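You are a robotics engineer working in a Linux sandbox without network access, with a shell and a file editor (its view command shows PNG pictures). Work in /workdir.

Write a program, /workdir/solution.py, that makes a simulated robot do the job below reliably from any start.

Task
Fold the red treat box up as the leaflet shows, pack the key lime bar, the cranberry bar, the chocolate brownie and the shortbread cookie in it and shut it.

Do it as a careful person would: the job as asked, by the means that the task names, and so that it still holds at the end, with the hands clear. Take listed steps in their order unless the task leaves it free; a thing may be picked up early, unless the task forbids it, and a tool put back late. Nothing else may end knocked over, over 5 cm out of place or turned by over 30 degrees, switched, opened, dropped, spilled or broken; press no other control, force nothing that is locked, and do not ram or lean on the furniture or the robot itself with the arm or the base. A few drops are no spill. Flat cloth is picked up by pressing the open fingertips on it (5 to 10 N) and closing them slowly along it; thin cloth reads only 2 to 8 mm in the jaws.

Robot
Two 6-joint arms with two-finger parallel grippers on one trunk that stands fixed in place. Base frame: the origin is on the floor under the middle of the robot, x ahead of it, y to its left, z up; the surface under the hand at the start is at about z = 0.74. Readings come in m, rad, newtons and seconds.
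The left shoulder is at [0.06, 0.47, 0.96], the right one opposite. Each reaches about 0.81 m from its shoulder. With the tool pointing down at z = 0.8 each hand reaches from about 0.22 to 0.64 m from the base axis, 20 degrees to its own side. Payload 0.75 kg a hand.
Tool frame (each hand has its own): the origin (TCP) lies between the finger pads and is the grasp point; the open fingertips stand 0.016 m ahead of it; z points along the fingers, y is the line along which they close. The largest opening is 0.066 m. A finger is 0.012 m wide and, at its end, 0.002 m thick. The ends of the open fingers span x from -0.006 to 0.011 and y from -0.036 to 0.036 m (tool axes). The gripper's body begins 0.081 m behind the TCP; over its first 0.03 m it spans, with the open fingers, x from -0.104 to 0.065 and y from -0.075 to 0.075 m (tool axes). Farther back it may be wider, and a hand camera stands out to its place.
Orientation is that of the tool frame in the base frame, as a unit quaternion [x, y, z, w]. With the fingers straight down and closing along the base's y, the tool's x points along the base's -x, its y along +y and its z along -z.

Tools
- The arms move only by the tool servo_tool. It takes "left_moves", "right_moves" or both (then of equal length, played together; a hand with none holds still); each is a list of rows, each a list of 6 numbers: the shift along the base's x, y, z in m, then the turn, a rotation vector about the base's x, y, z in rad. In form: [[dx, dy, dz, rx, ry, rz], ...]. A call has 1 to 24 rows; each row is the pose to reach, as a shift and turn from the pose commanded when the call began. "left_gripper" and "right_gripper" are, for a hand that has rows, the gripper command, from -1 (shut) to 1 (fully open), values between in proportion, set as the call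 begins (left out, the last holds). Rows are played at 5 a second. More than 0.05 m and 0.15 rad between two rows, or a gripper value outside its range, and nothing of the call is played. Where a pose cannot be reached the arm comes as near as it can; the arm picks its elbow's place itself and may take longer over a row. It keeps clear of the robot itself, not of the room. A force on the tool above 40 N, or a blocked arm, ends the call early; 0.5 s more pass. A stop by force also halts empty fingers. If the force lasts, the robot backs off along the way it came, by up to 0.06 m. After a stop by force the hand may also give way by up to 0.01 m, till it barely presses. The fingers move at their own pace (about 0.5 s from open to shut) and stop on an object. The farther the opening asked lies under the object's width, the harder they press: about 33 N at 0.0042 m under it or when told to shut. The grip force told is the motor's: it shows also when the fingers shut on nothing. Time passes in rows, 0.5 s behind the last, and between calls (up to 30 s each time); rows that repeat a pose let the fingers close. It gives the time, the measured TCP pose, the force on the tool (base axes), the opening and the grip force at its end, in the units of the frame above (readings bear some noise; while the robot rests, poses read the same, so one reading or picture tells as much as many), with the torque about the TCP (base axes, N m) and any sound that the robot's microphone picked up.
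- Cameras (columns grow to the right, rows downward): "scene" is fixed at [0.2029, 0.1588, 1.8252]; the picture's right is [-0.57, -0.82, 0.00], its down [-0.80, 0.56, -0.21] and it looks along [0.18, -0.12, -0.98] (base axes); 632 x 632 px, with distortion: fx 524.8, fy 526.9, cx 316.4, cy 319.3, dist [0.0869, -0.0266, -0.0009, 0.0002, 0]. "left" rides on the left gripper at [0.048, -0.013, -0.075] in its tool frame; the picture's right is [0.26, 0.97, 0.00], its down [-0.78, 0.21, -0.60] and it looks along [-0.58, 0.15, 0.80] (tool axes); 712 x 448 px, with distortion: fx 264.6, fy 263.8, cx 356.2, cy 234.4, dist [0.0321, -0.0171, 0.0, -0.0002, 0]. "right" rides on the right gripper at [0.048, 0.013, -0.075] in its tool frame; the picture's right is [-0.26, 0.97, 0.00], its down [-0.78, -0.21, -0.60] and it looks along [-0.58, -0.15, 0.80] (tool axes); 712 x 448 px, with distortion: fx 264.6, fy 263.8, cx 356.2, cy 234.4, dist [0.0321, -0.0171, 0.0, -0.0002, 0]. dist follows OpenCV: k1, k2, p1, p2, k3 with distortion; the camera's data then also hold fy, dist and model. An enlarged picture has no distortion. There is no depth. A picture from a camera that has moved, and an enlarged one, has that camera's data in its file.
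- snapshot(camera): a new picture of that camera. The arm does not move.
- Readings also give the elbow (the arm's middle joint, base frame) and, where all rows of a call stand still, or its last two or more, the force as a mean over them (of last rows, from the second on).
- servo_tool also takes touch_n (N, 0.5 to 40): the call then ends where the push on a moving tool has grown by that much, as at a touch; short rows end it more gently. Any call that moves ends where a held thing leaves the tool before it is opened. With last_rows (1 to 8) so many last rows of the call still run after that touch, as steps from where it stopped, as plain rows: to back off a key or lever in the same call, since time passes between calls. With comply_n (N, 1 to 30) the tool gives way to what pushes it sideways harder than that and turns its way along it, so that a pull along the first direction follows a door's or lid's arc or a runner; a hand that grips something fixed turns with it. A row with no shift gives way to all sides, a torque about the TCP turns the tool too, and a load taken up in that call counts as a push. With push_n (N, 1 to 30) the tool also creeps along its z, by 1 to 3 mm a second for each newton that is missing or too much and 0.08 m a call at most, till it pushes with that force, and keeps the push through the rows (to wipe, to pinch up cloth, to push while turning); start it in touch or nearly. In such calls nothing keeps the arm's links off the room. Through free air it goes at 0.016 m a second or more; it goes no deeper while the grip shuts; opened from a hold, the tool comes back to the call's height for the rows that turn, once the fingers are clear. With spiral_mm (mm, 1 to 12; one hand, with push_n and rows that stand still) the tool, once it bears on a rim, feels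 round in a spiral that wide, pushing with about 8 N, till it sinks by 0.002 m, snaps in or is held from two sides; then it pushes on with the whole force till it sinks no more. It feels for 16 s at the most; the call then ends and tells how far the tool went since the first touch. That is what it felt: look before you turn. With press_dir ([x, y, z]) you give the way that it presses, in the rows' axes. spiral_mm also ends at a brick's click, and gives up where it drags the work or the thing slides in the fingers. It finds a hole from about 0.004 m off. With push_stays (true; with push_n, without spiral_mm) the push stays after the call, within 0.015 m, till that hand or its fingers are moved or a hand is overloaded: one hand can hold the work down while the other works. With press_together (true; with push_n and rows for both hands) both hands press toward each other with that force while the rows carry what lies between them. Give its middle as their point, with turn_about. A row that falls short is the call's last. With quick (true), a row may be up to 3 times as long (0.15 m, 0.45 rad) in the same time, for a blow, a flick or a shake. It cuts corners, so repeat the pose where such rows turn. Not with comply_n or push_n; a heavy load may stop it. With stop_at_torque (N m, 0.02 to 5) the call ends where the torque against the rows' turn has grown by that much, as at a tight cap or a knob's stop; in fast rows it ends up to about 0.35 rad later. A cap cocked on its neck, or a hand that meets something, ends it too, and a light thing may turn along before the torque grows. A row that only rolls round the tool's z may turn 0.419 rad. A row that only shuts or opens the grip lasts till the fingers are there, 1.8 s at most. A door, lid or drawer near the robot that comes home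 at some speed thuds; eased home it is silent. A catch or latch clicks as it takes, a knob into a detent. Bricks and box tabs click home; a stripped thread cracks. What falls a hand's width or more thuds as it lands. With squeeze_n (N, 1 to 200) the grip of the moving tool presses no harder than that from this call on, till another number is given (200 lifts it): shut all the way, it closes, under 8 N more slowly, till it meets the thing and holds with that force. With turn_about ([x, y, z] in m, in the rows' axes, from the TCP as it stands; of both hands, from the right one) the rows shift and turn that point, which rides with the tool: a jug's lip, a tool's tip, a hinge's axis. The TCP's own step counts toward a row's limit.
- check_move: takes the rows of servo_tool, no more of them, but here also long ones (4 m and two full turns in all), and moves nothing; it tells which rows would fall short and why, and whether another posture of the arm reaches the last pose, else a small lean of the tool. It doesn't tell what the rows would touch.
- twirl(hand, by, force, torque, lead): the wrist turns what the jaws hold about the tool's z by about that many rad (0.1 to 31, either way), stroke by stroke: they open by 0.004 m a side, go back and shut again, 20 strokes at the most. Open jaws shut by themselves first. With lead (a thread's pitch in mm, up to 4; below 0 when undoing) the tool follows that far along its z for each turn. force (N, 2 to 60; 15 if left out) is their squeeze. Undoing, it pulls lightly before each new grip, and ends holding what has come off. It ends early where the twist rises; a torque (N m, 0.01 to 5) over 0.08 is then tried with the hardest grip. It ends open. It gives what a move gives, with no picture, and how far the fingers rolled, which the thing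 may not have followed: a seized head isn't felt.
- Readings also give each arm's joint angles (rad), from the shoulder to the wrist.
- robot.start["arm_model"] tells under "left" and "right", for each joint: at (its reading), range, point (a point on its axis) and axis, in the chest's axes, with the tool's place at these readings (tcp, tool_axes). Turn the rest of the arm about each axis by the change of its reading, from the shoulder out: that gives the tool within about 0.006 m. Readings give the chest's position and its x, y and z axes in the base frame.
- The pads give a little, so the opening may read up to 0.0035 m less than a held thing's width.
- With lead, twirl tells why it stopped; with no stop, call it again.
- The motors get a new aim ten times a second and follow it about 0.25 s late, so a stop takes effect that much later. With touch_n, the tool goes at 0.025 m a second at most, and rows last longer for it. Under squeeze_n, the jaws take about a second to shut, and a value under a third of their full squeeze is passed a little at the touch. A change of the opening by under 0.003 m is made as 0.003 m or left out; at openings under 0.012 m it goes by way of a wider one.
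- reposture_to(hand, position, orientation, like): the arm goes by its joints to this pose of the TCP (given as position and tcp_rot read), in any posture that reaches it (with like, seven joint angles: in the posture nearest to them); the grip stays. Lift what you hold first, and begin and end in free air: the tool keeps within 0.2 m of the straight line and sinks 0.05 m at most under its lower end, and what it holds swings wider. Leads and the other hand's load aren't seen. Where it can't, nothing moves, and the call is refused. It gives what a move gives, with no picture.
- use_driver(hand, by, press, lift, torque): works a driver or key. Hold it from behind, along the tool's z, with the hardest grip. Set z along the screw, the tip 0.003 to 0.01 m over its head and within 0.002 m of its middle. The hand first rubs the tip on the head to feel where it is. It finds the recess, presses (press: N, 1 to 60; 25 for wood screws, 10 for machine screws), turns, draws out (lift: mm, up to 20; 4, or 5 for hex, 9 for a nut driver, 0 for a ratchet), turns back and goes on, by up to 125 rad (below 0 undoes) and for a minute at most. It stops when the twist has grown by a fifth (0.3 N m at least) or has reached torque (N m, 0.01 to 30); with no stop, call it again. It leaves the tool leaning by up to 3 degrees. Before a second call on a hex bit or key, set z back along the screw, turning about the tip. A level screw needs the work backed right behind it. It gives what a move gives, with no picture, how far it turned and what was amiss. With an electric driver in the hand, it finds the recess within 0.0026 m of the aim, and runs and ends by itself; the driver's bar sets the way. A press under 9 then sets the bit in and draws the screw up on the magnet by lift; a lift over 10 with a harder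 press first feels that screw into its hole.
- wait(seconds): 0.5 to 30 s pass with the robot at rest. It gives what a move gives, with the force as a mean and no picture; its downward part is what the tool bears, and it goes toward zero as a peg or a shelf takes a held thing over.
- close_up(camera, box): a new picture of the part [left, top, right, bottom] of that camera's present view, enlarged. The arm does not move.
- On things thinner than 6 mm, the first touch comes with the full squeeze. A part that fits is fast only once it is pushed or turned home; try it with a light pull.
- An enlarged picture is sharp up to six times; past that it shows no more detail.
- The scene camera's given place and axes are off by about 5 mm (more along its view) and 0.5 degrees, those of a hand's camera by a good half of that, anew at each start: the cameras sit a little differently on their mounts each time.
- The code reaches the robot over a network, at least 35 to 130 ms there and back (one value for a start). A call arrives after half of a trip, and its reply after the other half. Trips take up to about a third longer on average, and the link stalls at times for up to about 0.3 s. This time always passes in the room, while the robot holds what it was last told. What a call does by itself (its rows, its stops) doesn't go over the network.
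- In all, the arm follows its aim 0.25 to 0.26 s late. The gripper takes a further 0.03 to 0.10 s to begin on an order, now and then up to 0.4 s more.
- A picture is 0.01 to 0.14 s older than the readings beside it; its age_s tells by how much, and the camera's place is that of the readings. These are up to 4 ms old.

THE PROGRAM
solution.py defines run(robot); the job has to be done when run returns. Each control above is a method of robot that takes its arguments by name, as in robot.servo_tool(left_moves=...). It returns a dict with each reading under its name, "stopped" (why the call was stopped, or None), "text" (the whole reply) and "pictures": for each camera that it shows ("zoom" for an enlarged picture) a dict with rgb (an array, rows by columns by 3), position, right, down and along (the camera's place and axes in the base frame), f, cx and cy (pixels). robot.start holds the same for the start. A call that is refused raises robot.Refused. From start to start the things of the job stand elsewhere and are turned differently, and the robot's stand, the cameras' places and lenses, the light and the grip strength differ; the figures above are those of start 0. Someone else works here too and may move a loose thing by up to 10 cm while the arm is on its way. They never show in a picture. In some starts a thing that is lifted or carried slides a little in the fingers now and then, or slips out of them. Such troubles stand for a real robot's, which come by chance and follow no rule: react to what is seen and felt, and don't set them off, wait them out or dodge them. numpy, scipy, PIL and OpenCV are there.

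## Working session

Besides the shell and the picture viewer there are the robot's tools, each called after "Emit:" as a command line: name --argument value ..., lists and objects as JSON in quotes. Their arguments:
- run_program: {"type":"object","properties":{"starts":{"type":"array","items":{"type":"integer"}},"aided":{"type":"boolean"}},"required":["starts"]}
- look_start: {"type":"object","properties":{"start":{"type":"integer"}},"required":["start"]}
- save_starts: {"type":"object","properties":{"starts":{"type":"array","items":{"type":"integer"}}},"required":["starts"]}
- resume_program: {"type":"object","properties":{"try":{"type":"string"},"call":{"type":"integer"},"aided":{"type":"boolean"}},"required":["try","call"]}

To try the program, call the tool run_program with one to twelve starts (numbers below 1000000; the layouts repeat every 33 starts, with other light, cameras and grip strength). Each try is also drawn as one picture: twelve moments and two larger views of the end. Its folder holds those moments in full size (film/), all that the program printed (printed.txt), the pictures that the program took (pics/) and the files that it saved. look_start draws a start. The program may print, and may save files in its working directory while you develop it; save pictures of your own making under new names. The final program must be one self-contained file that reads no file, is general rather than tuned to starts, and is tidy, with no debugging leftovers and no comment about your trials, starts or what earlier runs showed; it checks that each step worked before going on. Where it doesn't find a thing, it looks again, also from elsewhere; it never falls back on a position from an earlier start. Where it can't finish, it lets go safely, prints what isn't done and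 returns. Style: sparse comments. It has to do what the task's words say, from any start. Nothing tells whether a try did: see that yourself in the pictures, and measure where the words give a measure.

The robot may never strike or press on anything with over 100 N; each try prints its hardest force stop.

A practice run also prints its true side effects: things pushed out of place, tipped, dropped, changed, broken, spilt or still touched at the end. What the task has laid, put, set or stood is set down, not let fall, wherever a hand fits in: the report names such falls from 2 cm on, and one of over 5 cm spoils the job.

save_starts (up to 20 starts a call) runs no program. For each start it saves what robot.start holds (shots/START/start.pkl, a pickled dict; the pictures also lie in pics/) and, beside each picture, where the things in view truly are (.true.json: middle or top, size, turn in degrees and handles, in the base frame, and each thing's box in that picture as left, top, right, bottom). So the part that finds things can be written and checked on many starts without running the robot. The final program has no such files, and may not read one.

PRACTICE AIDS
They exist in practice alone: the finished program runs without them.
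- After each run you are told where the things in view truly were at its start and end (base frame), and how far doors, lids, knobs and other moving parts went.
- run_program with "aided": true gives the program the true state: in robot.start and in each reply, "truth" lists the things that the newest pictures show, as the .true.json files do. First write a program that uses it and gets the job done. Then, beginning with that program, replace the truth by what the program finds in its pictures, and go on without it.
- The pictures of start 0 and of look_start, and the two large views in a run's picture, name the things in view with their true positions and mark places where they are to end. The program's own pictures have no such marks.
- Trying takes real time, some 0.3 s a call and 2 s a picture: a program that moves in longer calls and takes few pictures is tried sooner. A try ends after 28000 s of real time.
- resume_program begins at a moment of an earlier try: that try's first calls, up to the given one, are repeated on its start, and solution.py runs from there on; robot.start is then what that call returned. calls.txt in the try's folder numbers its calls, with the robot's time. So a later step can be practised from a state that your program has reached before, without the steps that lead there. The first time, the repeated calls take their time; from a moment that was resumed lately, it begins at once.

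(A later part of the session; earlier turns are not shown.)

```bash
cd /workdir && cat lib/c_bench.py lib/dev.py
```

```text
# ---------------------------------------------------------------- looking and basic moves

# Where the box is worked on, with its front wall toward the left arm or the right one.
PLACES = {"left": Box([0.415, 0.085, TABLE], np.diag([-1.0, -1, 1])),
          "right": Box([0.415, -0.085, TABLE], np.diag([-1.0, 1, 1]))}
OTHER = {"front": "rear", "rear": "front"}
INWARD = {"front": 1, "rear": -1}
RESTS = {"front": (15, -250, -12), "rear": (0, 445, 0)}
MAP_X, MAP_Y = np.arange(0.2, 0.9, 0.005), np.arange(-0.6, 0.7, 0.005)


def leaning(arm, p, tilt, aside=0, roll=0):
    """Tool axes at p, tilted away from the shoulder and to the left, then rolled (degrees)."""
    out = unit((p - arm.shoulder) * [1, 1, 0])
    left = cross(UP, out)
    z = unit(out * np.tan(np.radians(tilt)) + left * np.tan(np.radians(aside)) - UP)
    return rot(-z * np.radians(roll)) @ frame(z, left)


def touching(p, axes, force=(0, 0, 0)):
    """The pose at which the lower corner of slanted fingertips is as high as p."""
    return Pose(p + UP * 0.0045 * abs(axes[2, 0]), axes, force)


class Bench:
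    """Both arms, their cameras, and what is known of the box and the treats."""

    def __init__(self, robot):
        self.body = Body(robot)
        self.box, self.treats, self.packed, self.views, self.blind = self.place, {}, set(), [], []
        self.table, self.edge = np.zeros((len(MAP_X), len(MAP_Y)), np.uint8), 0.36

    @property
    def place(self):
        return PLACES[self.body["front"].name]

    def view(self, camera, part=None):
        """A new picture, with a hand's camera where it truly is."""
        view = View(self.body.look(camera, part))
        if camera in HANDS:
            arm = self.body[camera]
            view.p, view.R = arm.camera(arm.read)
        return view

    def chart(self, view):
        """Adds to the map of where the table is open from above."""
        colours, seen = top_view(view, TABLE, MAP_X, MAP_Y)
        wood = seen & (shares(colours, wood_colour(view))["wood"] > 0.5)
        self.table |= cv2.morphologyEx(wood.astype(np.uint8), cv2.MORPH_OPEN, np.ones((5, 5)))
        things = [corners[:, :2] for corners in self.box.slabs()]
        things += [treat.outline(0.012) for treat in self.treats.values()]
        covered = painted(self.table.shape, [(xy - [MAP_X[0], MAP_Y[0]])[:, ::-1] / 0.005 for xy in things])
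        # The flat box may overhang the table's front edge.
        self.table |= (covered > 0) & (MAP_X[:, None] > 0.31)
        self.edge = MAP_Y[self.table[abs(MAP_X - 0.62) < 0.17].mean(0) > 0.3].max(initial=self.edge)

    def margins(self, points):
        """How far within the open table these places are; negative beyond it."""
        table = cv2.morphologyEx(self.table, cv2.MORPH_CLOSE, np.ones((7, 7))) * (MAP_Y > self.edge - TABLE_WIDTH)
        depth = cv2.distanceTransform(table, cv2.DIST_L2, 3) - cv2.distanceTransform(1 - table, cv2.DIST_L2, 3)
        cells = np.round((points[..., :2] - [MAP_X[0], MAP_Y[0]]) / 0.005).astype(int)
        cells = np.clip(cells, 0, np.array(table.shape) - 1)
        return depth[cells[..., 0], cells[..., 1]] * 0.005

    def intrusion(self, hand, q):
        """How much too near the arm comes to the tall furniture that stands at the table's left edge."""
        corners = self.body[hand].corners(q)
        return max(np.minimum(corners[:, 0] - 0.38, corners[:, 1] - self.edge + 0.02).max(), 0)

    def travel(self, hand, q):
        """Goes to q through free air: straight, or by way of postures higher up and farther from the left edge."""
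        arm, ways, here = self.body[hand], [], self.body[hand].actual()
        if self.intrusion(hand, arm.read) > 0.008 or here.p[1] > self.edge + 0.04:
            clear = [max(here.p[0] - 0.04, 0.26), min(here.p[1], self.edge - 0.14), here.p[2]]
            self.body.move(**{hand: [(Pose(clear, here.R), 0.02)]})
        for rise, swing in ((0, 0), (0.1, 0), (0.1, 0.12), (0.2, 0), (0.2, 0.25), (0.3, 0), (0.3, 0.35),
                            (0.45, 0), (0.45, 0.35)):
            by = np.array([-swing * arm.sense, -rise, 0, 0, 0, 0])
            way = [arm.read, arm.read + by, q + by, q] if rise else [arm.read, q]
            postures = np.vstack([np.linspace(a, b, 12) for a, b in zip(way, way[1:])])
            lows = [-arm.pose(posture).p[2] for posture in postures]
            intrusions = [self.intrusion(hand, posture) for posture in postures]
            fault = sum(max(max(values) - max(values[0], values[-1]) - 0.008, 0) for values in (lows, intrusions))
            ways.append((fault, way))
        for fault, way in sorted(ways, key=lambda pair: pair[0]):
            if fault < 0.008:
                try:
                    for goal in way[1:]:
                        self.body.anchor(hand, goal)
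                    return
                except Refusal:
                    pass
        raise Trouble(f"the {arm.name} arm finds no way")

    def hover(self, hand, pose):
        """Brings the open hand to a pose for looking, or as near to it as the furniture allows."""
        arm = self.body[hand]
        for aside in np.arange(0, 0.2, 0.01):
            q = arm.solve(pose.shifted([0, -aside, 0]))
            if q is not None and not self.intrusion(hand, q):
                break
        else:
            raise Trouble(f"the {arm.name} hand cannot reach {np.round(pose.p, 3)}")
        if abs(q - arm.read).max() > 0.04:
            self.travel(hand, q)
        self.body.open(hand, 0.066)

    def rest(self, *hands):
        """Parks the hands beyond the box's ends, from where their cameras see all of it between the open fingers."""
        for hand in hands:
            x, y, lean = RESTS[hand]
            self.hover(hand, Pose(self.place.at(x, y, 210), self.place.tool(0, lean, (0, -INWARD[hand]))))

    def stand_back(self):
        """Lets go of the box and brings both hands to rest."""
        for hand in HANDS:
            arm = self.body[hand]
            for _ in range(3):
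                try:
                    if arm.actual().p[2] < TABLE + 0.06:
                        self.lift(hand)
                    self.rest(hand)
                    break
                except Trouble as trouble:
                    print(f"the {arm.name} hand is held up: {trouble}")

    def back_out(self):
        """Draws hands that may be caught in the box back along their fingers."""
        for hand, arm in self.body.arms.items():
            here = arm.actual()
            if here.p[2] < TABLE + 0.17 and np.linalg.norm(self.box.cloud() - here.p, axis=1).min() < 0.04:
                with suppress(Trouble):
                    if 0.002 < arm.opening < 0.03:
                        self.body.open(hand, 0.04)
                    self.body.move(**{hand: [here, (here.shifted(here.R[:, 2] * -0.05), 0.01)]})

    def attempt(self, what, action, done, tries=4):
        """Repeats an action till it is seen to have worked."""
        for count in range(tries):
            try:
                action(count)
            except Trouble as trouble:
                print(f"{what}: {trouble}")
                self.back_out()
            self.stand_back()
            if done():
                return
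        raise Trouble(f"could not {what}")

    def find_blank(self, views):
        """Finds the flat box, whichever way round it lies, and gives the hands their parts. Tells if it was seen."""
        found = {name: find_box(views, place, range(-90, 90, 3)) for name, place in PLACES.items()}
        name = max(found, key=lambda name: found[name][1])
        if name != self.body["front"].name:
            self.body.swap()
        self.box, share = found[name]
        return share > 0.3

    def survey(self):
        """Finds the table's edge and the flat box with the scene camera, before and after the arms have moved."""
        views = []
        for _ in range(2):
            whole = self.view("scene")
            corners = whole.project([[x, y, TABLE] for x in (0.2, 0.68) for y in (-0.32, 0.42)])
            part = np.clip([corners.min(0), corners.max(0)], 0, np.array(whole.rgb.shape[1::-1]) - 1).ravel()
            views += [whole, self.view("scene", part)]
            self.chart(whole)
            self.rest(*HANDS[::-1])
        if not self.find_blank(views[::2]) and not self.find_blank([self.view(hand) for hand in HANDS]):
            raise Trouble("the flat box was not found")
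        self.box = fit_box(views[1::2], self.box)[0]
        self.chart(views[2])
        self.rest(*HANDS)

    def calibrate(self, hand):
        """Finds the arm's errors from pictures of the flat box. Tells whether they agree."""
        arm, sightings, misfits, turn = self.body[hand], [], np.zeros(0), -self.body[hand].sense
        postures = [arm.aim]
        for along, height, tilt, aside, roll in (
                (60, 0.2, 0, 0, 0), (60, 0.12, 25, 20, -40), (20, 0.16, 15, -25, -85), (40, 0.1, 35, 0, -15),
                (0, 0.13, 20, 25, 45), (30, 0.17, 10, 0, 90), (60, 0.1, 0, -20, 30), (0, 0.2, 30, 0, 140),
                (-30, 0.09, 30, 0, 0)):
            target = self.box.at(0, 40 - INWARD[hand] * along)
            for extra in range(0, 30, 5):
                R = leaning(arm, target, tilt + extra, turn * aside, turn * roll)
                sight = R @ unit([-0.2, 0, 1])
                q = arm.solve(Pose(np.clip(target + sight * height / sight[2], [0.33, -1, 0], [0.46, 1, 2]), R))
                if q is not None and abs(q[4]) > 0.25 and not self.intrusion(hand, q):
                    postures.insert(-1, q)
                    break
        self.body.open(hand, 0.066)
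        for q in postures:
            self.travel(hand, q)
            view = self.view(hand)
            information, count = fit_view(view, self.box, (36, 28, 20, 12, 6, 4, 3, 3)[min(len(sightings), 2):])
            if count > 60:
                sightings.append((arm.read, view.p, view.R, np.linalg.inv(information)))
                misfits = arm.calibrate(sightings)
        return (misfits < 4).sum() >= 7

    def locate(self, outcomes=()):
        """Finds the box anew in both hands' pictures, with those of these sets of angles that fit best."""
        self.views = [self.view(hand) for hand in HANDS]
        self.box = max(map(self.box.folded, outcomes), key=lambda box: cover(self.views, box), default=self.box)
        self.refit()
        nearby, doubt = self.box, mismatch(self.views, self.box)
        if doubt > 0.06:
            self.box = find_box(self.views, self.box, range(-48, 49, 4))[0]
            self.refit()
            if mismatch(self.views, self.box) > doubt - 0.01 - 0.8 * np.linalg.norm(self.box.p - nearby.p):
                self.box = nearby

    def refit(self):
        """Fits the box's place to the last pictures, and the angles of those creases that they show well."""
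        bent = [name for name in NAMES if self.box.angles[name]]
        box, spread, _ = fit_box(self.views, self.box, bent, bend=8, reaches=(12, 8, 5, 3, 3))
        shown = {name: box.angles[name] for name, doubt in zip(bent, spread[3:])
                 if doubt < 1 and name.endswith(("side", "back"))}
        self.box = Box(box.p, box.R, self.box.angles | shown)

    def stands(self, name, angle, slack, low=0):
        """Whether the last pictures show this crease within slack of the angle, or past it."""
        self.box.angles[name] = angle
        seen = gauge(self.views, self.box, name, low, angle + 15)
        if seen < angle - slack:
            self.box.angles[name] = seen
        self.refit()
        return seen >= angle - slack

    def approach(self, hand, pose, opening, height=0.05):
        """Brings the hand over the pose, with its fingers this far apart."""
        q = self.body[hand].solve(pose.shifted(UP * height))
        if q is None:
            raise Trouble(f"the {self.body[hand].name} hand cannot reach {np.round(pose.p, 3)}")
        self.body.open(hand, opening)
        self.travel(hand, q)

    def press(self, force, **poses):
        self.body.move(**{hand: [pose.shifted(UP * 0.008), (pose, 0.004), pose.pressing(-UP * force)]
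                          for hand, pose in poses.items()})

    def lift(self, *hands, height=0.07):
        """Eases off where the hands are, and raises them."""
        spots = {hand: Pose(self.body[hand].actual().p, self.body[hand].goal().R) for hand in hands}
        self.body.move(**{hand: [here, (here.shifted(UP * 0.008), 0.004), here.shifted(UP * height)]
                          for hand, here in spots.items()})


# ---- dev only
import pickle, sys, os, time, traceback
np.set_printoptions(precision=4, suppress=True, linewidth=200)
LOG = []; VIEWS = []; J = []
TRUE = {'near side':'right side','far side':'left side','near front ear':'right front ear','far front ear':'left front ear','near back ear':'right back ear','far back ear':'left back ear','front':'front wall','top':'wall top','inner':'inner wall','back':'back wall','lid':'lid','flap':'lid flap','near wing':'right lid wing','far wing':'left lid wing'}
def sh(n): return ''.join(w[0] for w in n.split()) if ' ' in n else n
def out(*a):
    with open('dev.txt', 'a') as f: _print(*a, file=f)
_print = print
def print(*a): _print(*a); out('   !!', *a)
class Spy:
    def __init__(s, robot):
        s.robot = robot; s.start = robot.start; s.Refused = robot.Refused; s.n = 0; s.off = np.zeros(3); s.dyaw = 0; s.truth = {}; s.clock = robot.start.get('clock', 0); s.note(robot.start)
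    def note(s, r):
        s.clock = r.get('clock', s.clock)
        for t in r.get('truth') or []: s.truth[t['name']] = dict(t, n=s.n)
    def __getattr__(s, name):
        def call(**kw):
            try: r = getattr(s.robot, name)(**kw)
            except s.Refused as e: out('   refused', name, str(e)[:150]); raise
            s.n += 1; s.note(r)
            if r.get('heard') or r.get('stopped'): out(f'   c{s.n} t{s.clock:.0f}', r.get('heard') or '', r.get('stopped') or '')
            LOG.append((name, kw, {k: v for k, v in r.items() if k != 'pictures'})); return r
        return call
def save(): pickle.dump(LOG, open('log.pkl', 'wb')); pickle.dump(VIEWS, open('views.pkl', 'wb'))
def pack_(v):
    if isinstance(v, Box): return ('Box', v.p, v.R, dict(v.angles))
    if isinstance(v, Treat): return ('Treat', v.name, v.p, v.yaw)
    return v
def checkpoint(j, name):
    spy = j.body.robot
    pickle.dump(dict(box=pack_(j.box), treats=[pack_(t) for t in j.treats.values()], arms={h: a.__dict__ for h, a in j.body.arms.items()}, n=spy.n, off=spy.off, dyaw=spy.dyaw, clicks=j.body.clicks, table=j.table, extra={k: v for k, v in j.__dict__.items() if k not in ('body', 'box', 'treats', 'views', 'table', 'blind')}), open(f'ck_{name}.pkl', 'wb')); out(f'[ck {name}: call {spy.n}]')
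def restore(robot, run, name):
    d = pickle.load(open(f'/workdir/runs/{run}/ck_{name}.pkl', 'rb')); spy = Spy(robot); spy.n, spy.off, spy.dyaw = d['n'], d['off'], d['dyaw']
    j = Job.__new__(Job); j.packed = set(); j.blind = []; j.__dict__.update(d.get('extra', {})); j.box = Box(*d['box'][1:]); j.treats = {t[1]: Treat(*t[1:]) for t in d['treats']}; j.views = []; j.table = d['table']
    j.body = b = Body.__new__(Body); b.robot = spy; b.arms = {}; b.reply = robot.start; b.clicks = d['clicks']
    for h, v in d['arms'].items(): a = b.arms[dict(left='front', right='rear').get(h, h)] = Arm.__new__(Arm); a.__dict__.update(v)
    J[:] = [j]; j.views = [j.view(h) for h in HANDS]; return j
def ang(j, n, age=2):
    spy = j.body.robot; m = TRUE[n]
    if j.body['front'].name == 'right': m = m.replace('right', 'L').replace('left', 'right').replace('L', 'left')
    t = spy.truth.get('red treat box ' + m); return t['now'] if t and t['n'] > spy.n - age else np.nan
def tr(j, age=2):
    spy = j.body.robot; o = ' '.join(f"{sh(n)}={ang(j,n,age):.0f}" for n in TRUE if abs(ang(j,n,age)) > 1.5); t = spy.truth.get('red treat box')
    if t and t['n'] > spy.n - age:
        e = j.box.local(np.array(t['centre']) + spy.off); o += f" err({e[0]:.0f},{e[1]:.0f},{(t['yaw'] + spy.dyaw - np.degrees(j.box.yaw) + 180) % 360 - 180:.1f})" + (f" tilt{t['tilt']}" if t['tilt'] else '')
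    return o
def loc(j, h, f=0): a = j.body[h].actual(); return j.box.local(a.p + f*a.R[:,1]*j.body[h].opening/2).round(0)
def zm(j, x=0, y=0, size=0.33, z=0):
    sc = J[1] if len(J) > 1 else J.append(View(j.body.look('scene'))) or J[1]
    P = j.box.at(x, y, z); c = sc.project(P); w = sc.picture['f'] * size / 2 / np.linalg.norm(P - sc.p)
    return j.view('scene', np.clip([c[0]-w, c[1]-w, c[0]+w, c[1]+w], 0, 631))
def say(j, tag, h, look=True):
    a = j.body[h]
    if look: zm(j, 0, 40, 0.45, 30)
    out('    ', tag, f'w{a.opening*1000:.1f}', loc(j,h), 'e', ((a.actual().p-a.goal().p)@j.box.R*1000).round(0), 'F', (a.felt@j.box.R).round(0), tr(j, 1))
def hook_(cls, name, after):
    f = getattr(cls, name)
    def g(s, *a, **k):
        r = f(s, *a, **k)
        try: after(s, r, *a, **k)
        except RuntimeError: raise
        except Exception as e: out('hook error', name, repr(e))
        return r
    setattr(cls, name, g)
_take = Body.take
def take(b, reply): b.reply = reply; _take(b, reply)
Body.take = take
def stamp(j): return f'c{j.body.robot.n} t{j.body.robot.clock:.0f}'
def _view(j, v, camera, part=None):
    spy = j.body.robot; VIEWS.append(dict(n=spy.n, camera=camera, p=v.p.copy(), R=v.R.copy(), lens={k: x for k, x in v.picture.items() if k != 'rgb'}, box=pack_(j.box), who=sys._getframe(2).f_code.co_name, truth={k: t for k, t in spy.truth.items() if t['n'] >= spy.n}, off=spy.off))
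def _locate(j, r, *a):
    spy = j.body.robot; t = spy.truth.get('red treat box')
    if t and not spy.off.any(): spy.off = j.box.p - t['centre']; spy.dyaw = np.degrees(j.box.yaw) - t['yaw']; out('  offset', spy.off)
    d = j.place.local(j.box.p); out('  ', stamp(j), f'box({d[0]:.0f},{d[1]:.0f},{np.degrees(j.box.yaw)-180:.1f}) mm{mismatch(j.views, j.box):.3f} [{j.box.angles["near side"]:.0f},{j.box.angles["far side"]:.0f}]', tr(j))
    if t and t['n'] > spy.n - 2 and np.linalg.norm((np.array(t['centre']) + spy.off - j.box.p)[:2]) > 0.02: raise RuntimeError('box mislocated')
hook_(Bench, 'view', _view); hook_(Bench, 'locate', _locate)
hook_(Bench, 'survey', lambda j, r: out(stamp(j), 'survey', j.box.p, np.degrees(j.box.yaw).round(1)))
hook_(Bench, 'calibrate', lambda j, r, h: out(stamp(j), 'calibrate', h, r, CAL[0].round(1), np.degrees(j.body[h].offsets).round(1), (j.body[h].shift * 1000).round(0)))
CAL = [np.zeros(0)]; hook_(Arm, 'calibrate', lambda a, r, s: CAL.__setitem__(0, r))
_gauge = gauge
def gauge(views, box, name, low, high):
    r = _gauge(views, box, name, low, high); out('    gauge', sh(name), r); return r
_seam = gauge_ear
def gauge_ear(views, box, name):
    r = _seam(views, box, name); out('    seam', sh(name), r[0], f'{r[1]:.2f}'); return r
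_find = find_treat
def find_treat(view, name, box, *a, **k):
    t, s = _find(view, name, box, *a, **k); spy = J[0].body.robot; T = spy.truth.get(name); per = 90 if 'brow' in name else 180
    e = f" err{((t.p - T['centre'] - spy.off)[:2] * 1000).round(0)} {0 if t.round else (np.degrees(t.yaw) - T['yaw'] + per/2) % per - per/2:.0f}" if T and T['n'] >= spy.n else ''
    if s > 0.1 or e or a: out(f'    c{spy.n} see', name[:3], f'{s:.2f}', t.p[:2].round(3), e)
    return t, s
hook_(Folding, 'prise', lambda j, r, h, c, *a: out('    prise', c.name, r, ' '.join(f"{l[2][j.body[h].name + '_gripper_width'] * 1000:.0f}/{l[2][j.body[h].name + '_grip_force']:.0f}/{l[2][j.body[h].name + '_force'][2]:.0f}" for l in LOG[-9:-2] if l[0] in ('servo_tool', 'wait'))))
hook_(Packing, 'plan', lambda j, r, h, t, goal, *a: out('    plan', h, t.name[:3], t.p[:2].round(3), '->', goal[:2].round(3), r and (r[0], round(np.degrees(r[1])))))
hook_(Body, 'grip', lambda b, r, h, o, f, *a: f < 8 and out(f'    c{b.robot.n} grip w{b[h].opening*1000:.1f} g{b.reply[b[h].name + "_grip_force"]}'))
_attempt = Bench.attempt; NCK = [0]
def attempt(j, what, *a, **k):
    checkpoint(j, str(j.body.robot.n)); out(stamp(j), what.upper()); _attempt(j, what, *a, **k)
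Bench.attempt = attempt
_stand = Bench.stand_back
STAGES = ('get_ready', 'fold_sides', 'fold_ears', 'fold_front', 'fold_lid', 'fold_back', 'pack', 'shut')
def stages(j, first='get_ready', last='shut'):
    try:
        for s in STAGES[STAGES.index(first):STAGES.index(last) + 1]:
            if s != first: checkpoint(j, s)
            getattr(j, s)()
        _print('DONE', last, stamp(j))
    except Trouble as e: print('STOPPED', s, e); j.stand_back()
    except Exception: out(traceback.format_exc()); _print(traceback.format_exc()[-100:])
    finally: save()
def fresh(robot):
    j = Job(Spy(robot)); J[:] = [j]; return j
def peek(j, h, tag, *names):
    a = j.body[h]; j.view(h); g = j.body.reply[a.name + '_grip_force']
    if any(np.isnan(ang(j, n, 1)) for n in names): zm(j, 0, 40, 0.45, 30)
    t = j.body.robot.truth.get('red treat box'); e = j.box.local(np.array(t['centre']) + j.body.robot.off)
    out('  ', tag, f'w{a.opening*1000:.1f} g{g}', loc(j,h,-1), loc(j,h,1), 'e', ((a.actual().p-a.goal().p)@j.box.R*1000).round(0), 'F', (a.felt@j.box.R).round(0), ' '.join(f'{sh(n)}={ang(j,n,2):.1f}' for n in names), f"box({e[0]:.0f},{e[1]:.0f},{(t['yaw'] + j.body.robot.dyaw - np.degrees(j.box.yaw) + 180) % 360 - 180:.1f})")
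WATCH = []
def watch(method, *names):
    cls = Folding if hasattr(Folding, method) else Packing; f = getattr(cls, method)
    def g(s, *a, **k):
        WATCH.append((method, names))
        try: return f(s, *a, **k)
        finally: WATCH.pop()
    setattr(cls, method, g)
def _watched(b, r, *a, **k):
    if not WATCH or not WATCH[-1][1]: return
    j = J[0]; hands = [h for h in HANDS if a and isinstance(a[0], dict) and h in a[0]] or WATCHED[:1]
    if not hands or sys._getframe(2).f_code.co_name == 'open': return
    WATCHED[:] = hands; method, names = WATCH[-1]; peek(j, hands[0], f'c{b.robot.n} {method[:9]} {hands[0][0]}', *names)
WATCHED = []; hook_(Body, 'play', _watched); hook_(Body, 'wait', _watched)
```

```bash
cd /workdir && cat lib/b_see.py
```

```text
# ---------------------------------------------------------------- the box and its pictures

TABLE, TABLE_WIDTH, CARD = 0.74, 0.96, 0.003
SIDES = {1: "near", -1: "far"}


def panel_table():
    """Name: parent, outward direction and distance of the crease, and outline on the flat blank (mm)."""
    def whole(half):
        return half + [(-x, y) for x, y in half[::-1]]

    panels = {
        "floor": (None, (0, 0), 0, whole([(86.5, -81.5), (86.5, 81.5)])),
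        "front": ("floor", (0, -1), 81.5, whole([(86.5, -81.5), (86.5, -129.6)])),
        "top": ("front", (0, -1), 129.6, whole([(83.5, -129.6), (83.1, -136.4)])),
        "inner": ("top", (0, -1), 136.4, whole([(83.1, -136.4), (80.3, -181.3), (65.8, -181.3), (62.4, -184.4),
                                               (32.4, -184.4), (29.3, -181.3)])),
        "back": ("floor", (0, 1), 81.5, whole([(86.1, 81.5), (86.1, 129.5)])),
        "lid": ("back", (0, 1), 129.5, whole([(82.6, 129.5), (82.6, 282.7)])),
        "flap": ("lid", (0, 1), 282.7, whole([(76.6, 282.7), (64.8, 321.3)]))}
    for s, side in SIDES.items():
        for name, parent, way, crease, outline in (
                ("side", "floor", (s, 0), 86.5, [(86.5, -78.1), (133.7, -78.1), (133.7, 78.1), (86.5, 78.1)]),
                ("front ear", side + " side", (0, -1), 78.1,
                 [(89.5, -78.1), (131.7, -78.1), (131.7, -117.5), (121.6, -137.1), (89.5, -137.1)]),
                ("back ear", side + " side", (0, 1), 78.1,
                 [(89.5, 78.1), (131.9, 78.1), (131.9, 112.3), (121.7, 132.7), (89.5, 132.7)]),
                ("wing", "lid", (s, 0), 81.9, [(82.6, 135.6), (89.5, 137.3), (97, 142), (105.6, 151.3), (113.5, 163.3),
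                                               (121.3, 179), (121.3, 259), (82.6, 275.3)])):
            panels[f"{side} {name}"] = (parent, way, crease, [(s * x, y) for x, y in outline])
    return {name: (parent, np.array([*way, 0.0]), crease / 1000, np.array(outline) / 1000)
            for name, (parent, way, crease, outline) in panels.items()}


PANELS = panel_table()
NAMES = list(PANELS)


def label_map():
    labels = np.full((2400, 1200), -1, np.int16)
    for i, (_, _, _, outline) in enumerate(PANELS.values()):
        cv2.fillPoly(labels, [np.round((outline + [0.15, 0.25]) * 4000).astype(np.int32)], i)
    return labels


def edge_samples():
    """Points on the panels' edges, the edges' directions, and the panels' numbers."""
    rows = []
    for i, (_, _, _, outline) in enumerate(PANELS.values()):
        for a, b in zip(outline, np.roll(outline, 1, 0)):
            length = np.linalg.norm(b - a)
            for part in np.arange(0.003, length - 0.0025, 0.004) / length:
                rows += [[*(a + (b - a) * part), z, *unit(b - a), 0, i] for z in (0, CARD)]
    rows = np.array(rows)
    return rows[:, :3], rows[:, 3:6], rows[:, 6].astype(int)


LABELS = label_map()
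EDGE_POINTS, EDGE_WAYS, EDGE_PANELS = edge_samples()


class Box:
    """Place of the floor's middle, its axes and the creases' angles.
    x points to the near side and y to the lid, so the axes are left-handed if the lid lies to the left."""

    def __init__(self, p, R, angles=None):
        self.p, self.R, self.angles = np.array(p, float), R, dict.fromkeys(NAMES, 0.0) | (angles or {})

    @property
    def yaw(self):
        return np.arctan2(self.R[1, 0], self.R[0, 0]) % (2 * np.pi)

    def at(self, x, y, z=0):
        return self.p + self.R @ [x, y, z] / 1000

    def way(self, x, y, z=0):
        return self.R @ np.array([x, y, z], float)

    def local(self, p):
        return (p - self.p) @ self.R * 1000

    def tool(self, lean_x, lean_y, camera):
        """Tool axes with the fingers slanted along x and y (degrees), and the hand's camera on that side."""
        fingers = self.way(*np.tan(np.radians([lean_x, lean_y])), -1)
        return frame(fingers, cross(fingers, self.way(*camera)))

    def folded(self, angles):
        return Box(self.p, self.R, self.angles | angles)

    def frames(self):
        """For each panel: its turn and shift from the flat blank, and its crease's axis and a point on it."""
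        frames = {"floor": (self.R, self.p, None, None)}
        for name, (parent, way, crease, _) in list(PANELS.items())[1:]:
            R, t = frames[parent][:2]
            axis, pivot = cross(way, UP), way * crease + UP * CARD / 2
            turn = rot(axis * np.radians(self.angles[name]))
            frames[name] = (R @ turn, t + R @ (pivot - turn @ pivot), cross(R @ way, R[:, 2]), t + R @ pivot)
        return frames

    def slabs(self):
        """For each panel, the corners of its two faces."""
        return [np.vstack([np.c_[outline, np.full(len(outline), z)] for z in (0, CARD)]) @ R.T + t
                for (R, t, _, _), (_, _, _, outline) in zip(self.frames().values(), PANELS.values())]

    def cloud(self):
        """Points all over the card."""
        labels = LABELS[::20, ::20]
        return np.vstack([(np.argwhere(labels == i)[:, ::-1] * 0.005 - [0.15, 0.25]) @ R[:, :2].T + t
                          for i, (R, t, _, _) in enumerate(self.frames().values())])

    def hits(self, origin, rays):
        """For each ray, the number of the first panel that it meets (or -1), and how many ray lengths away."""
        first, reach = np.full(len(rays), -1), np.full(len(rays), np.inf)
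        for i, (R, t, _, _) in enumerate(self.frames().values()):
            start, ways = (origin - t) @ R, rays @ R
            for z in (0, CARD / 2, CARD):
                s = (z - start[2]) / (ways[:, 2] + 1e-12)
                cell = np.clip(np.round((start[:2] + s[:, None] * ways[:, :2] + [0.15, 0.25]) * 4000), 0, [1199, 2399])
                met = (LABELS[cell[:, 1].astype(int), cell[:, 0].astype(int)] == i) & (s > 0) & (s < reach)
                first[met], reach[met] = i, s[met]
        return first, reach


def redness(rgb):
    """About 0.75 on the red card, and about 0.1 on wood and on all that is grey."""
    logs = np.log(rgb + 6.0)
    return logs[..., 0] - 1.5 * logs[..., 1] + 0.5 * logs[..., 2]


def backdrop(rgb):
    """Where the colour is too warm or too bright to be the robot's."""
    return (np.log((rgb[..., 0] + 6) / (rgb[..., 2] + 6)) > 0.25) | (rgb.mean(-1) > 90)


def card_votes(rgb):
    """1 on the card, -1 beside it, and 0 where the robot may hide it."""
    return np.where(redness(rgb) > 0.42, 1, -1.0 * backdrop(rgb)).astype(np.float32)


def painted(shape, hulls):
    """A picture that is 1 within the convex hull of each set of pixels."""
    mask = np.zeros(shape, np.uint8)
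    for pixels in hulls:
        cv2.fillConvexPoly(mask, cv2.convexHull(np.round(pixels * 16).astype(np.int32)), 1, shift=4)
    return mask.astype(np.float32)


class View:
    """A picture and its camera."""

    def __init__(self, picture):
        self.picture = picture
        self.R = orthonormal(np.column_stack([picture[k] for k in ("right", "down", "along")]))
        self.p = np.array(picture["position"], float)
        self.rgb = cv2.GaussianBlur(picture["rgb"].astype(np.float32), (0, 0), 0.8)
        self.votes = card_votes(self.rgb)

    def project(self, points):
        """Pixels of points; far outside the picture for those behind the camera."""
        local, lens = (np.asarray(points) - self.p) @ self.R, self.picture
        x, y = np.moveaxis(local[..., :2] / np.maximum(local[..., 2:], 1e-4), -1, 0)
        k1, k2, p1, p2 = lens.get("dist", [0] * 4)[:4]
        r2 = np.minimum(x * x + y * y, 2.8 if lens["f"] < 400 else 1.2)
        gain = 1 + k1 * r2 + k2 * r2 * r2
        x, y = x * gain + 2 * p1 * x * y + p2 * (r2 + 2 * x * x), y * gain + p1 * (r2 + 2 * y * y) + 2 * p2 * x * y
        pixels = np.stack([lens["f"] * x + lens["cx"], lens.get("fy", lens["f"]) * y + lens["cy"]], -1)
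        return np.where(local[..., 2:] > 0.01, np.clip(pixels, -9999, 9999), -9999)

    def shows(self, pixels, margin=3):
        return np.all((pixels > margin) & (pixels < np.array(self.rgb.shape[1::-1]) - margin - 1), -1)

    def colours(self, pixels):
        return cv2.remap(self.rgb, *np.moveaxis(pixels.astype(np.float32), -1, 0), cv2.INTER_LINEAR)

    def silhouette(self, box):
        hulls = [self.project(corners) for corners in box.slabs()]
        return painted(self.votes.shape, [pixels for pixels in hulls if abs(pixels).max() < 2000])

    @cached_property
    def seams(self):
        """Thin lines across the red, as the card's cut edges make them."""
        red = np.clip(redness(cv2.GaussianBlur(self.picture["rgb"].astype(np.float32), (0, 0), 0.6)), 0.1, 0.8)
        return np.clip(cv2.morphologyEx(red, cv2.MORPH_BLACKHAT, np.ones((5, 5))) - 0.05, 0, 0.15).astype(np.float32)

    def seam(self, box, name):
        """How clearly the picture shows the upper cut edges of this panel."""
        R, t = box.frames()[name][:2]
        points = (EDGE_POINTS[EDGE_PANELS == NAMES.index(name)][::2] + UP * CARD / 2) @ R.T + t
        points = points[(points[:, 2] > TABLE + 0.03) & (abs(box.local(points)[:, 0]) < 80)]
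        seams = cv2.remap(self.seams, self.project([self.p, *points])[None].astype(np.float32), None, cv2.INTER_LINEAR)
        return seams.sum()

    def outline_misfit(self, box, reach):
        """Points of the box's silhouette with their outward normals, panels, pixels a metre,
        and how many pixels farther out the picture shows the edge (nan where it shows none)."""
        frames = list(box.frames().values())
        R, t = (np.array([f[k] for f in frames])[EDGE_PANELS] for k in (0, 1))
        points, ways = np.einsum("nij,nj->ni", R, EDGE_POINTS) + t, np.einsum("nij,nj->ni", R, EDGE_WAYS)
        keep = self.shows(self.project(points))
        points, ways, panels = points[keep], ways[keep], EDGE_PANELS[keep]
        rays = points - self.p
        normals = np.cross(rays, ways)
        normals /= np.linalg.norm(normals, axis=1)[:, None] + 1e-12
        wide = np.maximum(np.linalg.norm(rays, axis=1)[:, None] * 4 / self.picture["f"], 0.004)
        free = box.hits(self.p, np.vstack([rays + normals * by for by in (0.0005, wide, -0.0005, -wide)]))[0] < 0
        free = free.reshape(2, 2, -1).all(1)
        keep = free[0] != free[1]
        points, ways, panels, normals = (a[keep] for a in (points, ways, panels, normals * (free[0] * 2 - 1)[:, None]))
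        if not len(points):
            return points, normals, panels, np.zeros(0), np.zeros(0)
        pixels = self.project(points)
        across = (self.project(points + ways * 1e-4) - pixels)[:, ::-1] * [-1, 1]
        across /= np.linalg.norm(across, axis=1)[:, None] + 1e-12
        gains = ((self.project(points + normals * 1e-4) - pixels) * across).sum(1) * 1e4
        across, gains = across * np.sign(gains)[:, None], abs(gains)
        steps = np.arange(-reach - 3, reach + 3.1, 0.5)
        line = pixels[:, None] + steps[:, None] * across[:, None]
        colours = self.colours(line)
        red, signal = redness(colours), colours[..., 0] - 1.35 * colours[..., 1]
        valid = (red[:, :-12] > 0.45) & (red[:, 12:] < 0.4) & (backdrop(colours) & self.shows(line))[:, 12:]
        score = np.where(valid, signal[:, 4:-8] - signal[:, 8:-4], 0) * np.exp(-0.5 * (steps[6:-6] / reach) ** 2)
        best, rows = score.argmax(1), np.arange(len(points))
        near = best[:, None] + 6 + np.arange(-4, 5)
        slopes = np.maximum(signal[rows[:, None], near - 1] - signal[rows[:, None], near + 1], 0) ** 2 + 1e-9
        misfit = (slopes * steps[near]).sum(1) / slopes.sum(1)
        return points, normals, panels, gains, np.where(score[rows, best] > 4, misfit, np.nan)


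def robust_step(J, misfit, prior, behind, scale):
    """Least squares that heeds outliers less and less; gives the step, its information and the inliers."""
    step = np.zeros(len(prior))
    for width in scale * np.array([3, 2, 1.4, 1, 1, 1]):
        weights = 1 / (1 + ((misfit - J @ step) / width) ** 2) ** 2 / scale ** 2
        information = J.T @ (J * weights[:, None]) + np.diag(prior ** -2.0)
        step = np.linalg.solve(information, J.T @ (weights * misfit) + behind / prior ** 2)
    return step, information, abs(misfit - J @ step) < 1.5 * scale


def fit_view(view, box, reaches=(36, 28, 20, 12, 6, 4, 3, 3)):
    """Moves the view's camera till the box's outline fits. Gives the fit's information and its inliers."""
    information, inliers = np.zeros((6, 6)), np.zeros(0)
    for reach in reaches:
        points, normals, _, gains, misfit = view.outline_misfit(box, reach)
        found = np.isfinite(misfit)
        J = -np.hstack([normals, np.cross(points - view.p, normals)])[found] * gains[found, None]
        step, information, inliers = robust_step(J, misfit[found], np.repeat([0.004, 0.03], 3), 0, max(0.6, reach / 5))
        view.p, view.R = view.p + step[:3], rot(step[3:]) @ view.R
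    return information, int(inliers.sum())


def top_view(view, z, xs, ys):
    """The picture as seen from straight above on the plane z, and where that is within the picture."""
    pixels = view.project(np.stack(np.broadcast_arrays(xs[:, None], ys[None, :], z), -1))
    return view.colours(pixels), view.shows(pixels)


def find_box(views, box, turns):
    """The box shifted over the table, and turned by one of these angles, so that it best covers the red in the views.
    Also gives the share of it that was seen."""
    cell, span = 0.005, 100
    xs, ys = np.arange(-0.3, 1.2, cell), np.arange(-0.8, 0.9, cell)
    votes = [card_votes(colours) * seen for colours, seen in (top_view(view, TABLE + CARD, xs, ys) for view in views)]
    best = (-np.inf, None)
    for turn in np.radians(turns):
        probe, scores, area = Box(box.p, rot(UP * turn) @ box.R, box.angles), 0, 0
        for view, vote in zip(views, votes):
            shadows = [view.p + (corners - view.p) * (view.p[2] - TABLE - CARD) / (view.p[2] - corners[:, 2:])
                       for corners in probe.slabs()]
            shape = painted((2 * span + 1,) * 2, [(shadow - box.p)[:, 1::-1] / cell + span for shadow in shadows])
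            rim = cv2.dilate(shape, np.ones((7, 7))) - shape
            scores += cv2.matchTemplate(vote, shape, cv2.TM_CCORR)
            scores -= cv2.matchTemplate(np.maximum(vote, 0), rim, cv2.TM_CCORR)
            area += shape.sum()
        i, j = np.unravel_index(scores.argmax(), scores.shape)
        if scores[i, j] / area > best[0]:
            best = (scores[i, j] / area, Box([xs[i + span], ys[j + span], TABLE], probe.R, box.angles))
    return best[1], best[0]


def mismatch(views, box):
    """The share of the box's silhouette in which the views show something else."""
    masks = [view.silhouette(box) > 0 for view in views]
    return sum((view.votes[mask] < 0).sum() for view, mask in zip(views, masks)) / (1 + sum(map(np.sum, masks)))


def cover(views, box):
    """The pixels within the box's silhouette that show card, less those that show something else."""
    return sum((view.silhouette(box) * view.votes).sum() for view in views)


def gauge(views, box, name, low, high):
    """The angle of this crease that fits the views best; the present one where they cannot tell."""
    return max(range(low, high + 1, 3),
               key=lambda angle: cover(views, box.folded({name: angle})) - abs(angle - box.angles[name]) * 0.6)


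def gauge_ear(views, box, name):
    """The angle at which the views best show a folded ear's cut edges, and how clearly they do."""
    side = PANELS[name][0]
    guesses = [box.folded({name: angle, side: box.angles[side] - lean})
               for angle in range(56, 130, 2) for lean in (0, 2, 4, 6)]
    clarity, angle = max((sum(view.seam(guess, name) for view in views), guess.angles[name]) for guess in guesses)
    return angle, clarity


def fit_box(views, box, creases=(), shift=0.01, turn=0.08, bend=15, reaches=(16, 10, 6, 4, 3, 3)):
    """The box moved on the table, and with these creases bent, so that its outline fits the views.
    Also gives the spread of x, y, yaw and the angles, and the number of inliers."""
    prior, moved = np.array([shift, shift, turn] + [bend] * len(creases), float), np.zeros(3 + len(creases))
    for reach in reaches:
        frames, rows, misfits = box.frames(), [], []
        for view in views:
            points, normals, panels, gains, misfit = view.outline_misfit(box, reach)
            columns = [normals[:, 0], normals[:, 1], np.cross(points - box.p, normals)[:, 2]]
            for name in creases:
                axis, pivot = frames[name][2:]
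                columns.append(np.cross(points - pivot, normals) @ axis * np.radians(carried(name)[panels]))
            found = np.isfinite(misfit)
            rows.append((np.array(columns) * gains).T[found])
            misfits.append(misfit[found])
        step, information, inliers = robust_step(np.vstack(rows), np.concatenate(misfits), prior, -moved,
                                                 max(1.0, reach / 4))
        moved += step
        box = Box(box.p + [*step[:2], 0], rot(UP * step[2]) @ box.R,
                  box.angles | {name: box.angles[name] + by for name, by in zip(creases, step[3:])})
    return box, np.sqrt(np.diag(np.linalg.inv(information))), int(inliers.sum())


def carried(crease):
    """For each panel, 1 if it moves with this crease."""
    def hangs_on(name):
        return name is not None and (name == crease or hangs_on(PANELS[name][0]))

    return np.array([float(hangs_on(name)) for name in NAMES])
```

```bash
cd /workdir && ls runs | tail -8; sed -n '/FOLD THE FAR WING UP/,$p' runs/067_start128/dev.txt | cut -c1-200 | head -120; cat tools/lib.py
```

```text
064_start23
065_start23
066_start23
067_start128
067_start56
067_start58
067_start62
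067_start95
c510 t934 FOLD THE FAR WING UP
   c529 t970 box(-6,9,6.8) mm0.025 [96,96] nfe=90 ffe=90 front=90 top=80 inner=99 fw=88 err(-1,-0,0.1)
    gauge fw 93
[ck 529: call 529]
c529 t970 FOLD THE NEAR WING UP
   refused reposture_to it found no way there; nothing moved
   c551 t1012 box(-7,11,6.7) mm0.032 [96,96] nfe=90 ffe=90 front=90 top=80 inner=99 nw=94 fw=88 err(-1,0,0.2)
    gauge nw 99
[ck 551: call 551]
c551 t1012 PRISE UP THE FLAP
    prise flap True 57/11/21 56/10/20 56/10/27 56/14/28 52/11/30 48/12/29 38/0/8
   c566 t1046 box(-10,-3,7.1) mm0.035 [95,98] nfe=90 ffe=90 front=90 top=80 inner=99 flap=13 nw=94 fw=88 err(-1,0,0.8)
[ck 566: call 566]
c566 t1046 FOLD THE FLAP UP
[ck 566: call 566]
c566 t1046 SLIDE THE BOX INTO PLACE
   c579 t1066 box(-10,-3,7.0) mm0.038 [95,97] nfe=90 ffe=90 front=90 top=80 inner=99 flap=13 nw=94 fw=88 err(-1,-0,0.9)
   c592 t1085 box(-9,-6,5.7) mm0.035 [96,97] nfe=90 ffe=90 front=90 top=80 inner=99 flap=13 nw=94 fw=88 err(-1,-0,0.3)
   c605 t1104 box(-6,-4,3.8) mm0.035 [95,97] nfe=90 ffe=90 front=90 top=80 inner=99 flap=13 nw=94 fw=88 err(-1,-0,0.1)
   c621 t1138 box(-5,-3,3.8) mm0.042 [97,95] nfe=90 ffe=90 front=90 top=80 inner=99 flap=70 nw=94 fw=88 err(-2,0,0.1)
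    gauge flap 69
[ck fold_back: call 621]
[ck 621: call 621]
c621 t1138 STAND THE BACK WALL UP
   c652 t1207 box(-9,-8,2.5) mm0.033 [98,95] nfe=90 ffe=90 front=89 top=92 inner=87 flap=71 nw=86 fw=88 err(-2,2,0.4)
    gauge back 42
[ck pack: call 652]
[ck 652: call 652]
c652 t1207 PACK THE KEY LIME BAR
    plan front key [ 0.32 -0.35] -> [ 0.463 -0.119] ((0, 0, 0), 68)
    c654 see key 0.69 [ 0.318 -0.354]  err[-5.  1.] 1
    c654 see cho 0.55 [ 0.409 -0.373]  err[-7.  0.] -2
    c654 see cra 0.00 [ 0.406 -0.386]  err[-127.  -41.] 73
    c654 see sho 0.00 [ 0.334 -0.388]  err[-185.   59.] 0
    c656 see key 0.66 [ 0.317 -0.354]  err[-6.  1.] -2
    c658 grip w39.6 g4.8
   c665 t1231 box(-8,-7,2.6) mm0.072 [98,95] nfe=90 ffe=90 front=89 top=92 inner=87 flap=71 nw=86 fw=88 err(-3,1,0.3)
[ck 665: call 665]
c665 t1231 PACK THE CRANBERRY BAR
    plan front cra [ 0.53 -0.34] -> [ 0.387 -0.122] ((0, 8, 0), 77)
    c667 see cra 0.64 [ 0.526 -0.345]  err[-7.  0.] -2
    c667 see cho 0.00 [ 0.471 -0.346]  err[55. 27.] 37
    c667 see sho 0.00 [ 0.502 -0.33 ]  err[-17. 117.] 0
    c669 see cra 0.61 [ 0.529 -0.345]  err[-4.  0.] -2
    c671 grip w39.3 g4.5
   c678 t1256 box(-4,-9,1.6) mm0.085 [99,92] nfe=90 ffe=90 front=89 top=92 inner=87 flap=71 nw=86 fw=88 err(-5,1,0.3)
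[ck 678: call 678]
c678 t1256 PACK THE CHOCOLATE BROWNIE
    plan front cho [ 0.41 -0.37] -> [ 0.451 -0.052] ((90, 0, 0), -14)
    c680 see cho 0.62 [ 0.412 -0.371]  err[-4.  2.] -2
    c680 see sho 0.00 [ 0.488 -0.417]  err[-31.  30.] 0
    c682 see cho 0.59 [ 0.411 -0.37 ]  err[-5.  3.] -5
    c684 grip w42.2 g2.7
   c691 t1281 box(-4,-9,1.5) mm0.104 [99,93] nfe=90 ffe=90 front=89 top=92 inner=87 flap=71 nw=86 fw=88 err(-5,1,0.4)
[ck 691: call 691]
c691 t1281 PACK THE SHORTBREAD COOKIE
    plan front sho [ 0.512 -0.447] -> [ 0.385 -0.053] ((90, 0, 0), 2)
    c693 see sho 0.74 [ 0.515 -0.447]  err[-4.  0.] 0
    c695 see sho 0.73 [ 0.515 -0.447]  err[-4.  0.] 0
    c697 grip w49.5 g3.4
   c705 t1306 box(3,-8,1.7) mm0.138 [101,90] nfe=90 ffe=90 front=89 top=92 inner=87 flap=71 nw=86 fw=88 err(-7,-0,0.2)
    c707 see cho 0.61 [ 0.446 -0.057]  err[ 2. -1.] -2
    c707 see cra 0.30 [ 0.378 -0.122]  err[-1.  0.] -1
    c707 see key 0.66 [ 0.454 -0.113]  err[-0.  4.] 1
    c707 see sho 0.56 [ 0.377 -0.053]  err[-2. -1.] 0
[ck shut: call 708]
[ck 708: call 708]
c708 t1311 SHUT THE LID
   c734 t1365 box(-15,-44,2.6) mm0.125 [94,95] ns=90 nfe=90 ffe=90 front=89 top=92 inner=87 lid=21 flap=71 err(-2,0,1.3)
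[ck 734: call 734]
c734 t1365 SLIDE THE BOX INTO PLACE
   c743 t1379 box(-10,-8,2.3) mm0.134 [94,95] nfe=90 ffe=90 front=89 top=92 inner=87 lid=19 flap=71 nw=86 fw=78 err(-1,0,0.6)
   c767 t1430 box(-8,-50,2.0) mm0.150 [94,95] ns=90 fs=90 nfe=90 ffe=90 front=89 top=92 inner=87 flap=71 err(-2,-1,0.9)
[ck 767: call 767]
c767 t1430 SLIDE THE BOX INTO PLACE
   c776 t1444 box(-10,-8,2.2) mm0.194 [95,95] nfe=90 ffe=90 front=89 top=92 inner=87 lid=19 flap=71 nw=86 fw=78 err(-1,-1,0.8)
   c800 t1495 box(-6,-53,2.6) mm0.148 [95,95] ns=90 fs=90 nfe=90 ffe=90 front=89 top=94 inner=85 flap=71 err(-2,-0,0.3)
[ck 800: call 800]
c800 t1495 SLIDE THE BOX INTO PLACE
   c809 t1509 box(-8,-7,2.9) mm0.193 [96,94] nfe=90 ffe=90 front=89 top=94 inner=85 lid=19 flap=71 nw=86 fw=78 err(-2,-1,0.0)
   c833 t1560 box(-8,-51,3.9) mm0.156 [95,95] ns=90 fs=90 nfe=90 ffe=90 front=89 top=94 inner=85 flap=72 err(-2,-1,1.0)
[ck 833: call 833]
c833 t1560 SLIDE THE BOX INTO PLACE
   c842 t1574 box(-8,-8,4.2) mm0.205 [96,93] nfe=90 ffe=90 front=89 top=94 inner=85 lid=19 flap=71 nw=86 fw=78 err(-3,-0,0.7)
   c851 t1588 box(-5,-6,3.9) mm0.203 [96,94] nfe=90 ffe=90 front=89 top=94 inner=85 lid=19 flap=71 nw=86 fw=78 err(-2,-1,0.1)
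   c875 t1638 box(-4,-47,3.8) mm0.166 [95,95] ns=90 fs=90 nfe=90 ffe=90 front=89 top=94 inner=85 flap=72 err(-2,-0,1.1)
   !! STOPPED shut could not shut the lid
import sys,pickle,numpy as np,cv2,glob,json,os
from PIL import Image
G={}; exec(compile(''.join(open(f'/workdir/lib/{n}.py').read() for n in ('a_core','b_see','b_treat','c_bench','d_fold','e_pack','f_job')),'solution.py','exec'),G); globals().update({k:v for k,v in G.items() if not k.startswith('__')})
np.set_printoptions(precision=4,suppress=True,linewidth=200)
TRUE = {'near side':'right side','far side':'left side','near front ear':'right front ear','far front ear':'left front ear','near back ear':'right back ear','far back ear':'left back ear','front':'front wall','top':'wall top','inner':'inner wall','back':'back wall','lid':'lid','flap':'lid flap','near wing':'right lid wing','far wing':'left lid wing'}
def load(run):
    """list of (record, View) for a run's pictures"""
    R=pickle.load(open(f'/workdir/runs/{run}/views.pkl','rb')); files=sorted(f for f in glob.glob(f'/workdir/runs/{run}/pics/*.png') if '/000_' not in f)
    files=files[len(files)-len(R):] if len(files)>len(R) else files
    for r,f in zip(R,files): r['file']=f
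    return R
def view_of(r):
    v=View(dict(r['lens'],rgb=np.array(Image.open(r['file']).convert('RGB')))); v.p,v.R=r['p'],r['R']; return v
def box_of(r): return Box(*r['box'][1:])
def true_angles(*rs):
    return {n:r['truth']['red treat box '+t]['now'] for r in rs for n,t in TRUE.items() if 'red treat box '+t in r['truth']}
def draw(v,box=None,k=1,col=(0,255,255),crop=None):
    im=cv2.resize(v.picture['rgb'][...,::-1],None,fx=k,fy=k,interpolation=cv2.INTER_CUBIC).copy()
    if box is not None:
        for s in box.slabs():
            px=v.project(s[:len(s)//2])
            if abs(px).max()<2000: cv2.polylines(im,[np.round(((px+0.5)*k-0.5)*16).astype(np.int32)],True,col,1,cv2.LINE_AA,4)
    if crop is not None:
        px=v.project(crop); c=px.mean(0); w=max(np.ptp(px,axis=0))/2+6; im=cv2.resize(cv2.getRectSubPix(im,(int(2*w*k),int(2*w*k)),tuple(map(float,c*k))),(380,380),interpolation=cv2.INTER_AREA)
    return im
def sheet(T,cols,out='/workdir/view/m.png'):
    T=list(T)
    while len(T)%cols: T.append(T[0]*0)
    cv2.imwrite(out,np.vstack([np.hstack(T[i:i+cols]) for i in range(0,len(T),cols)]))
```

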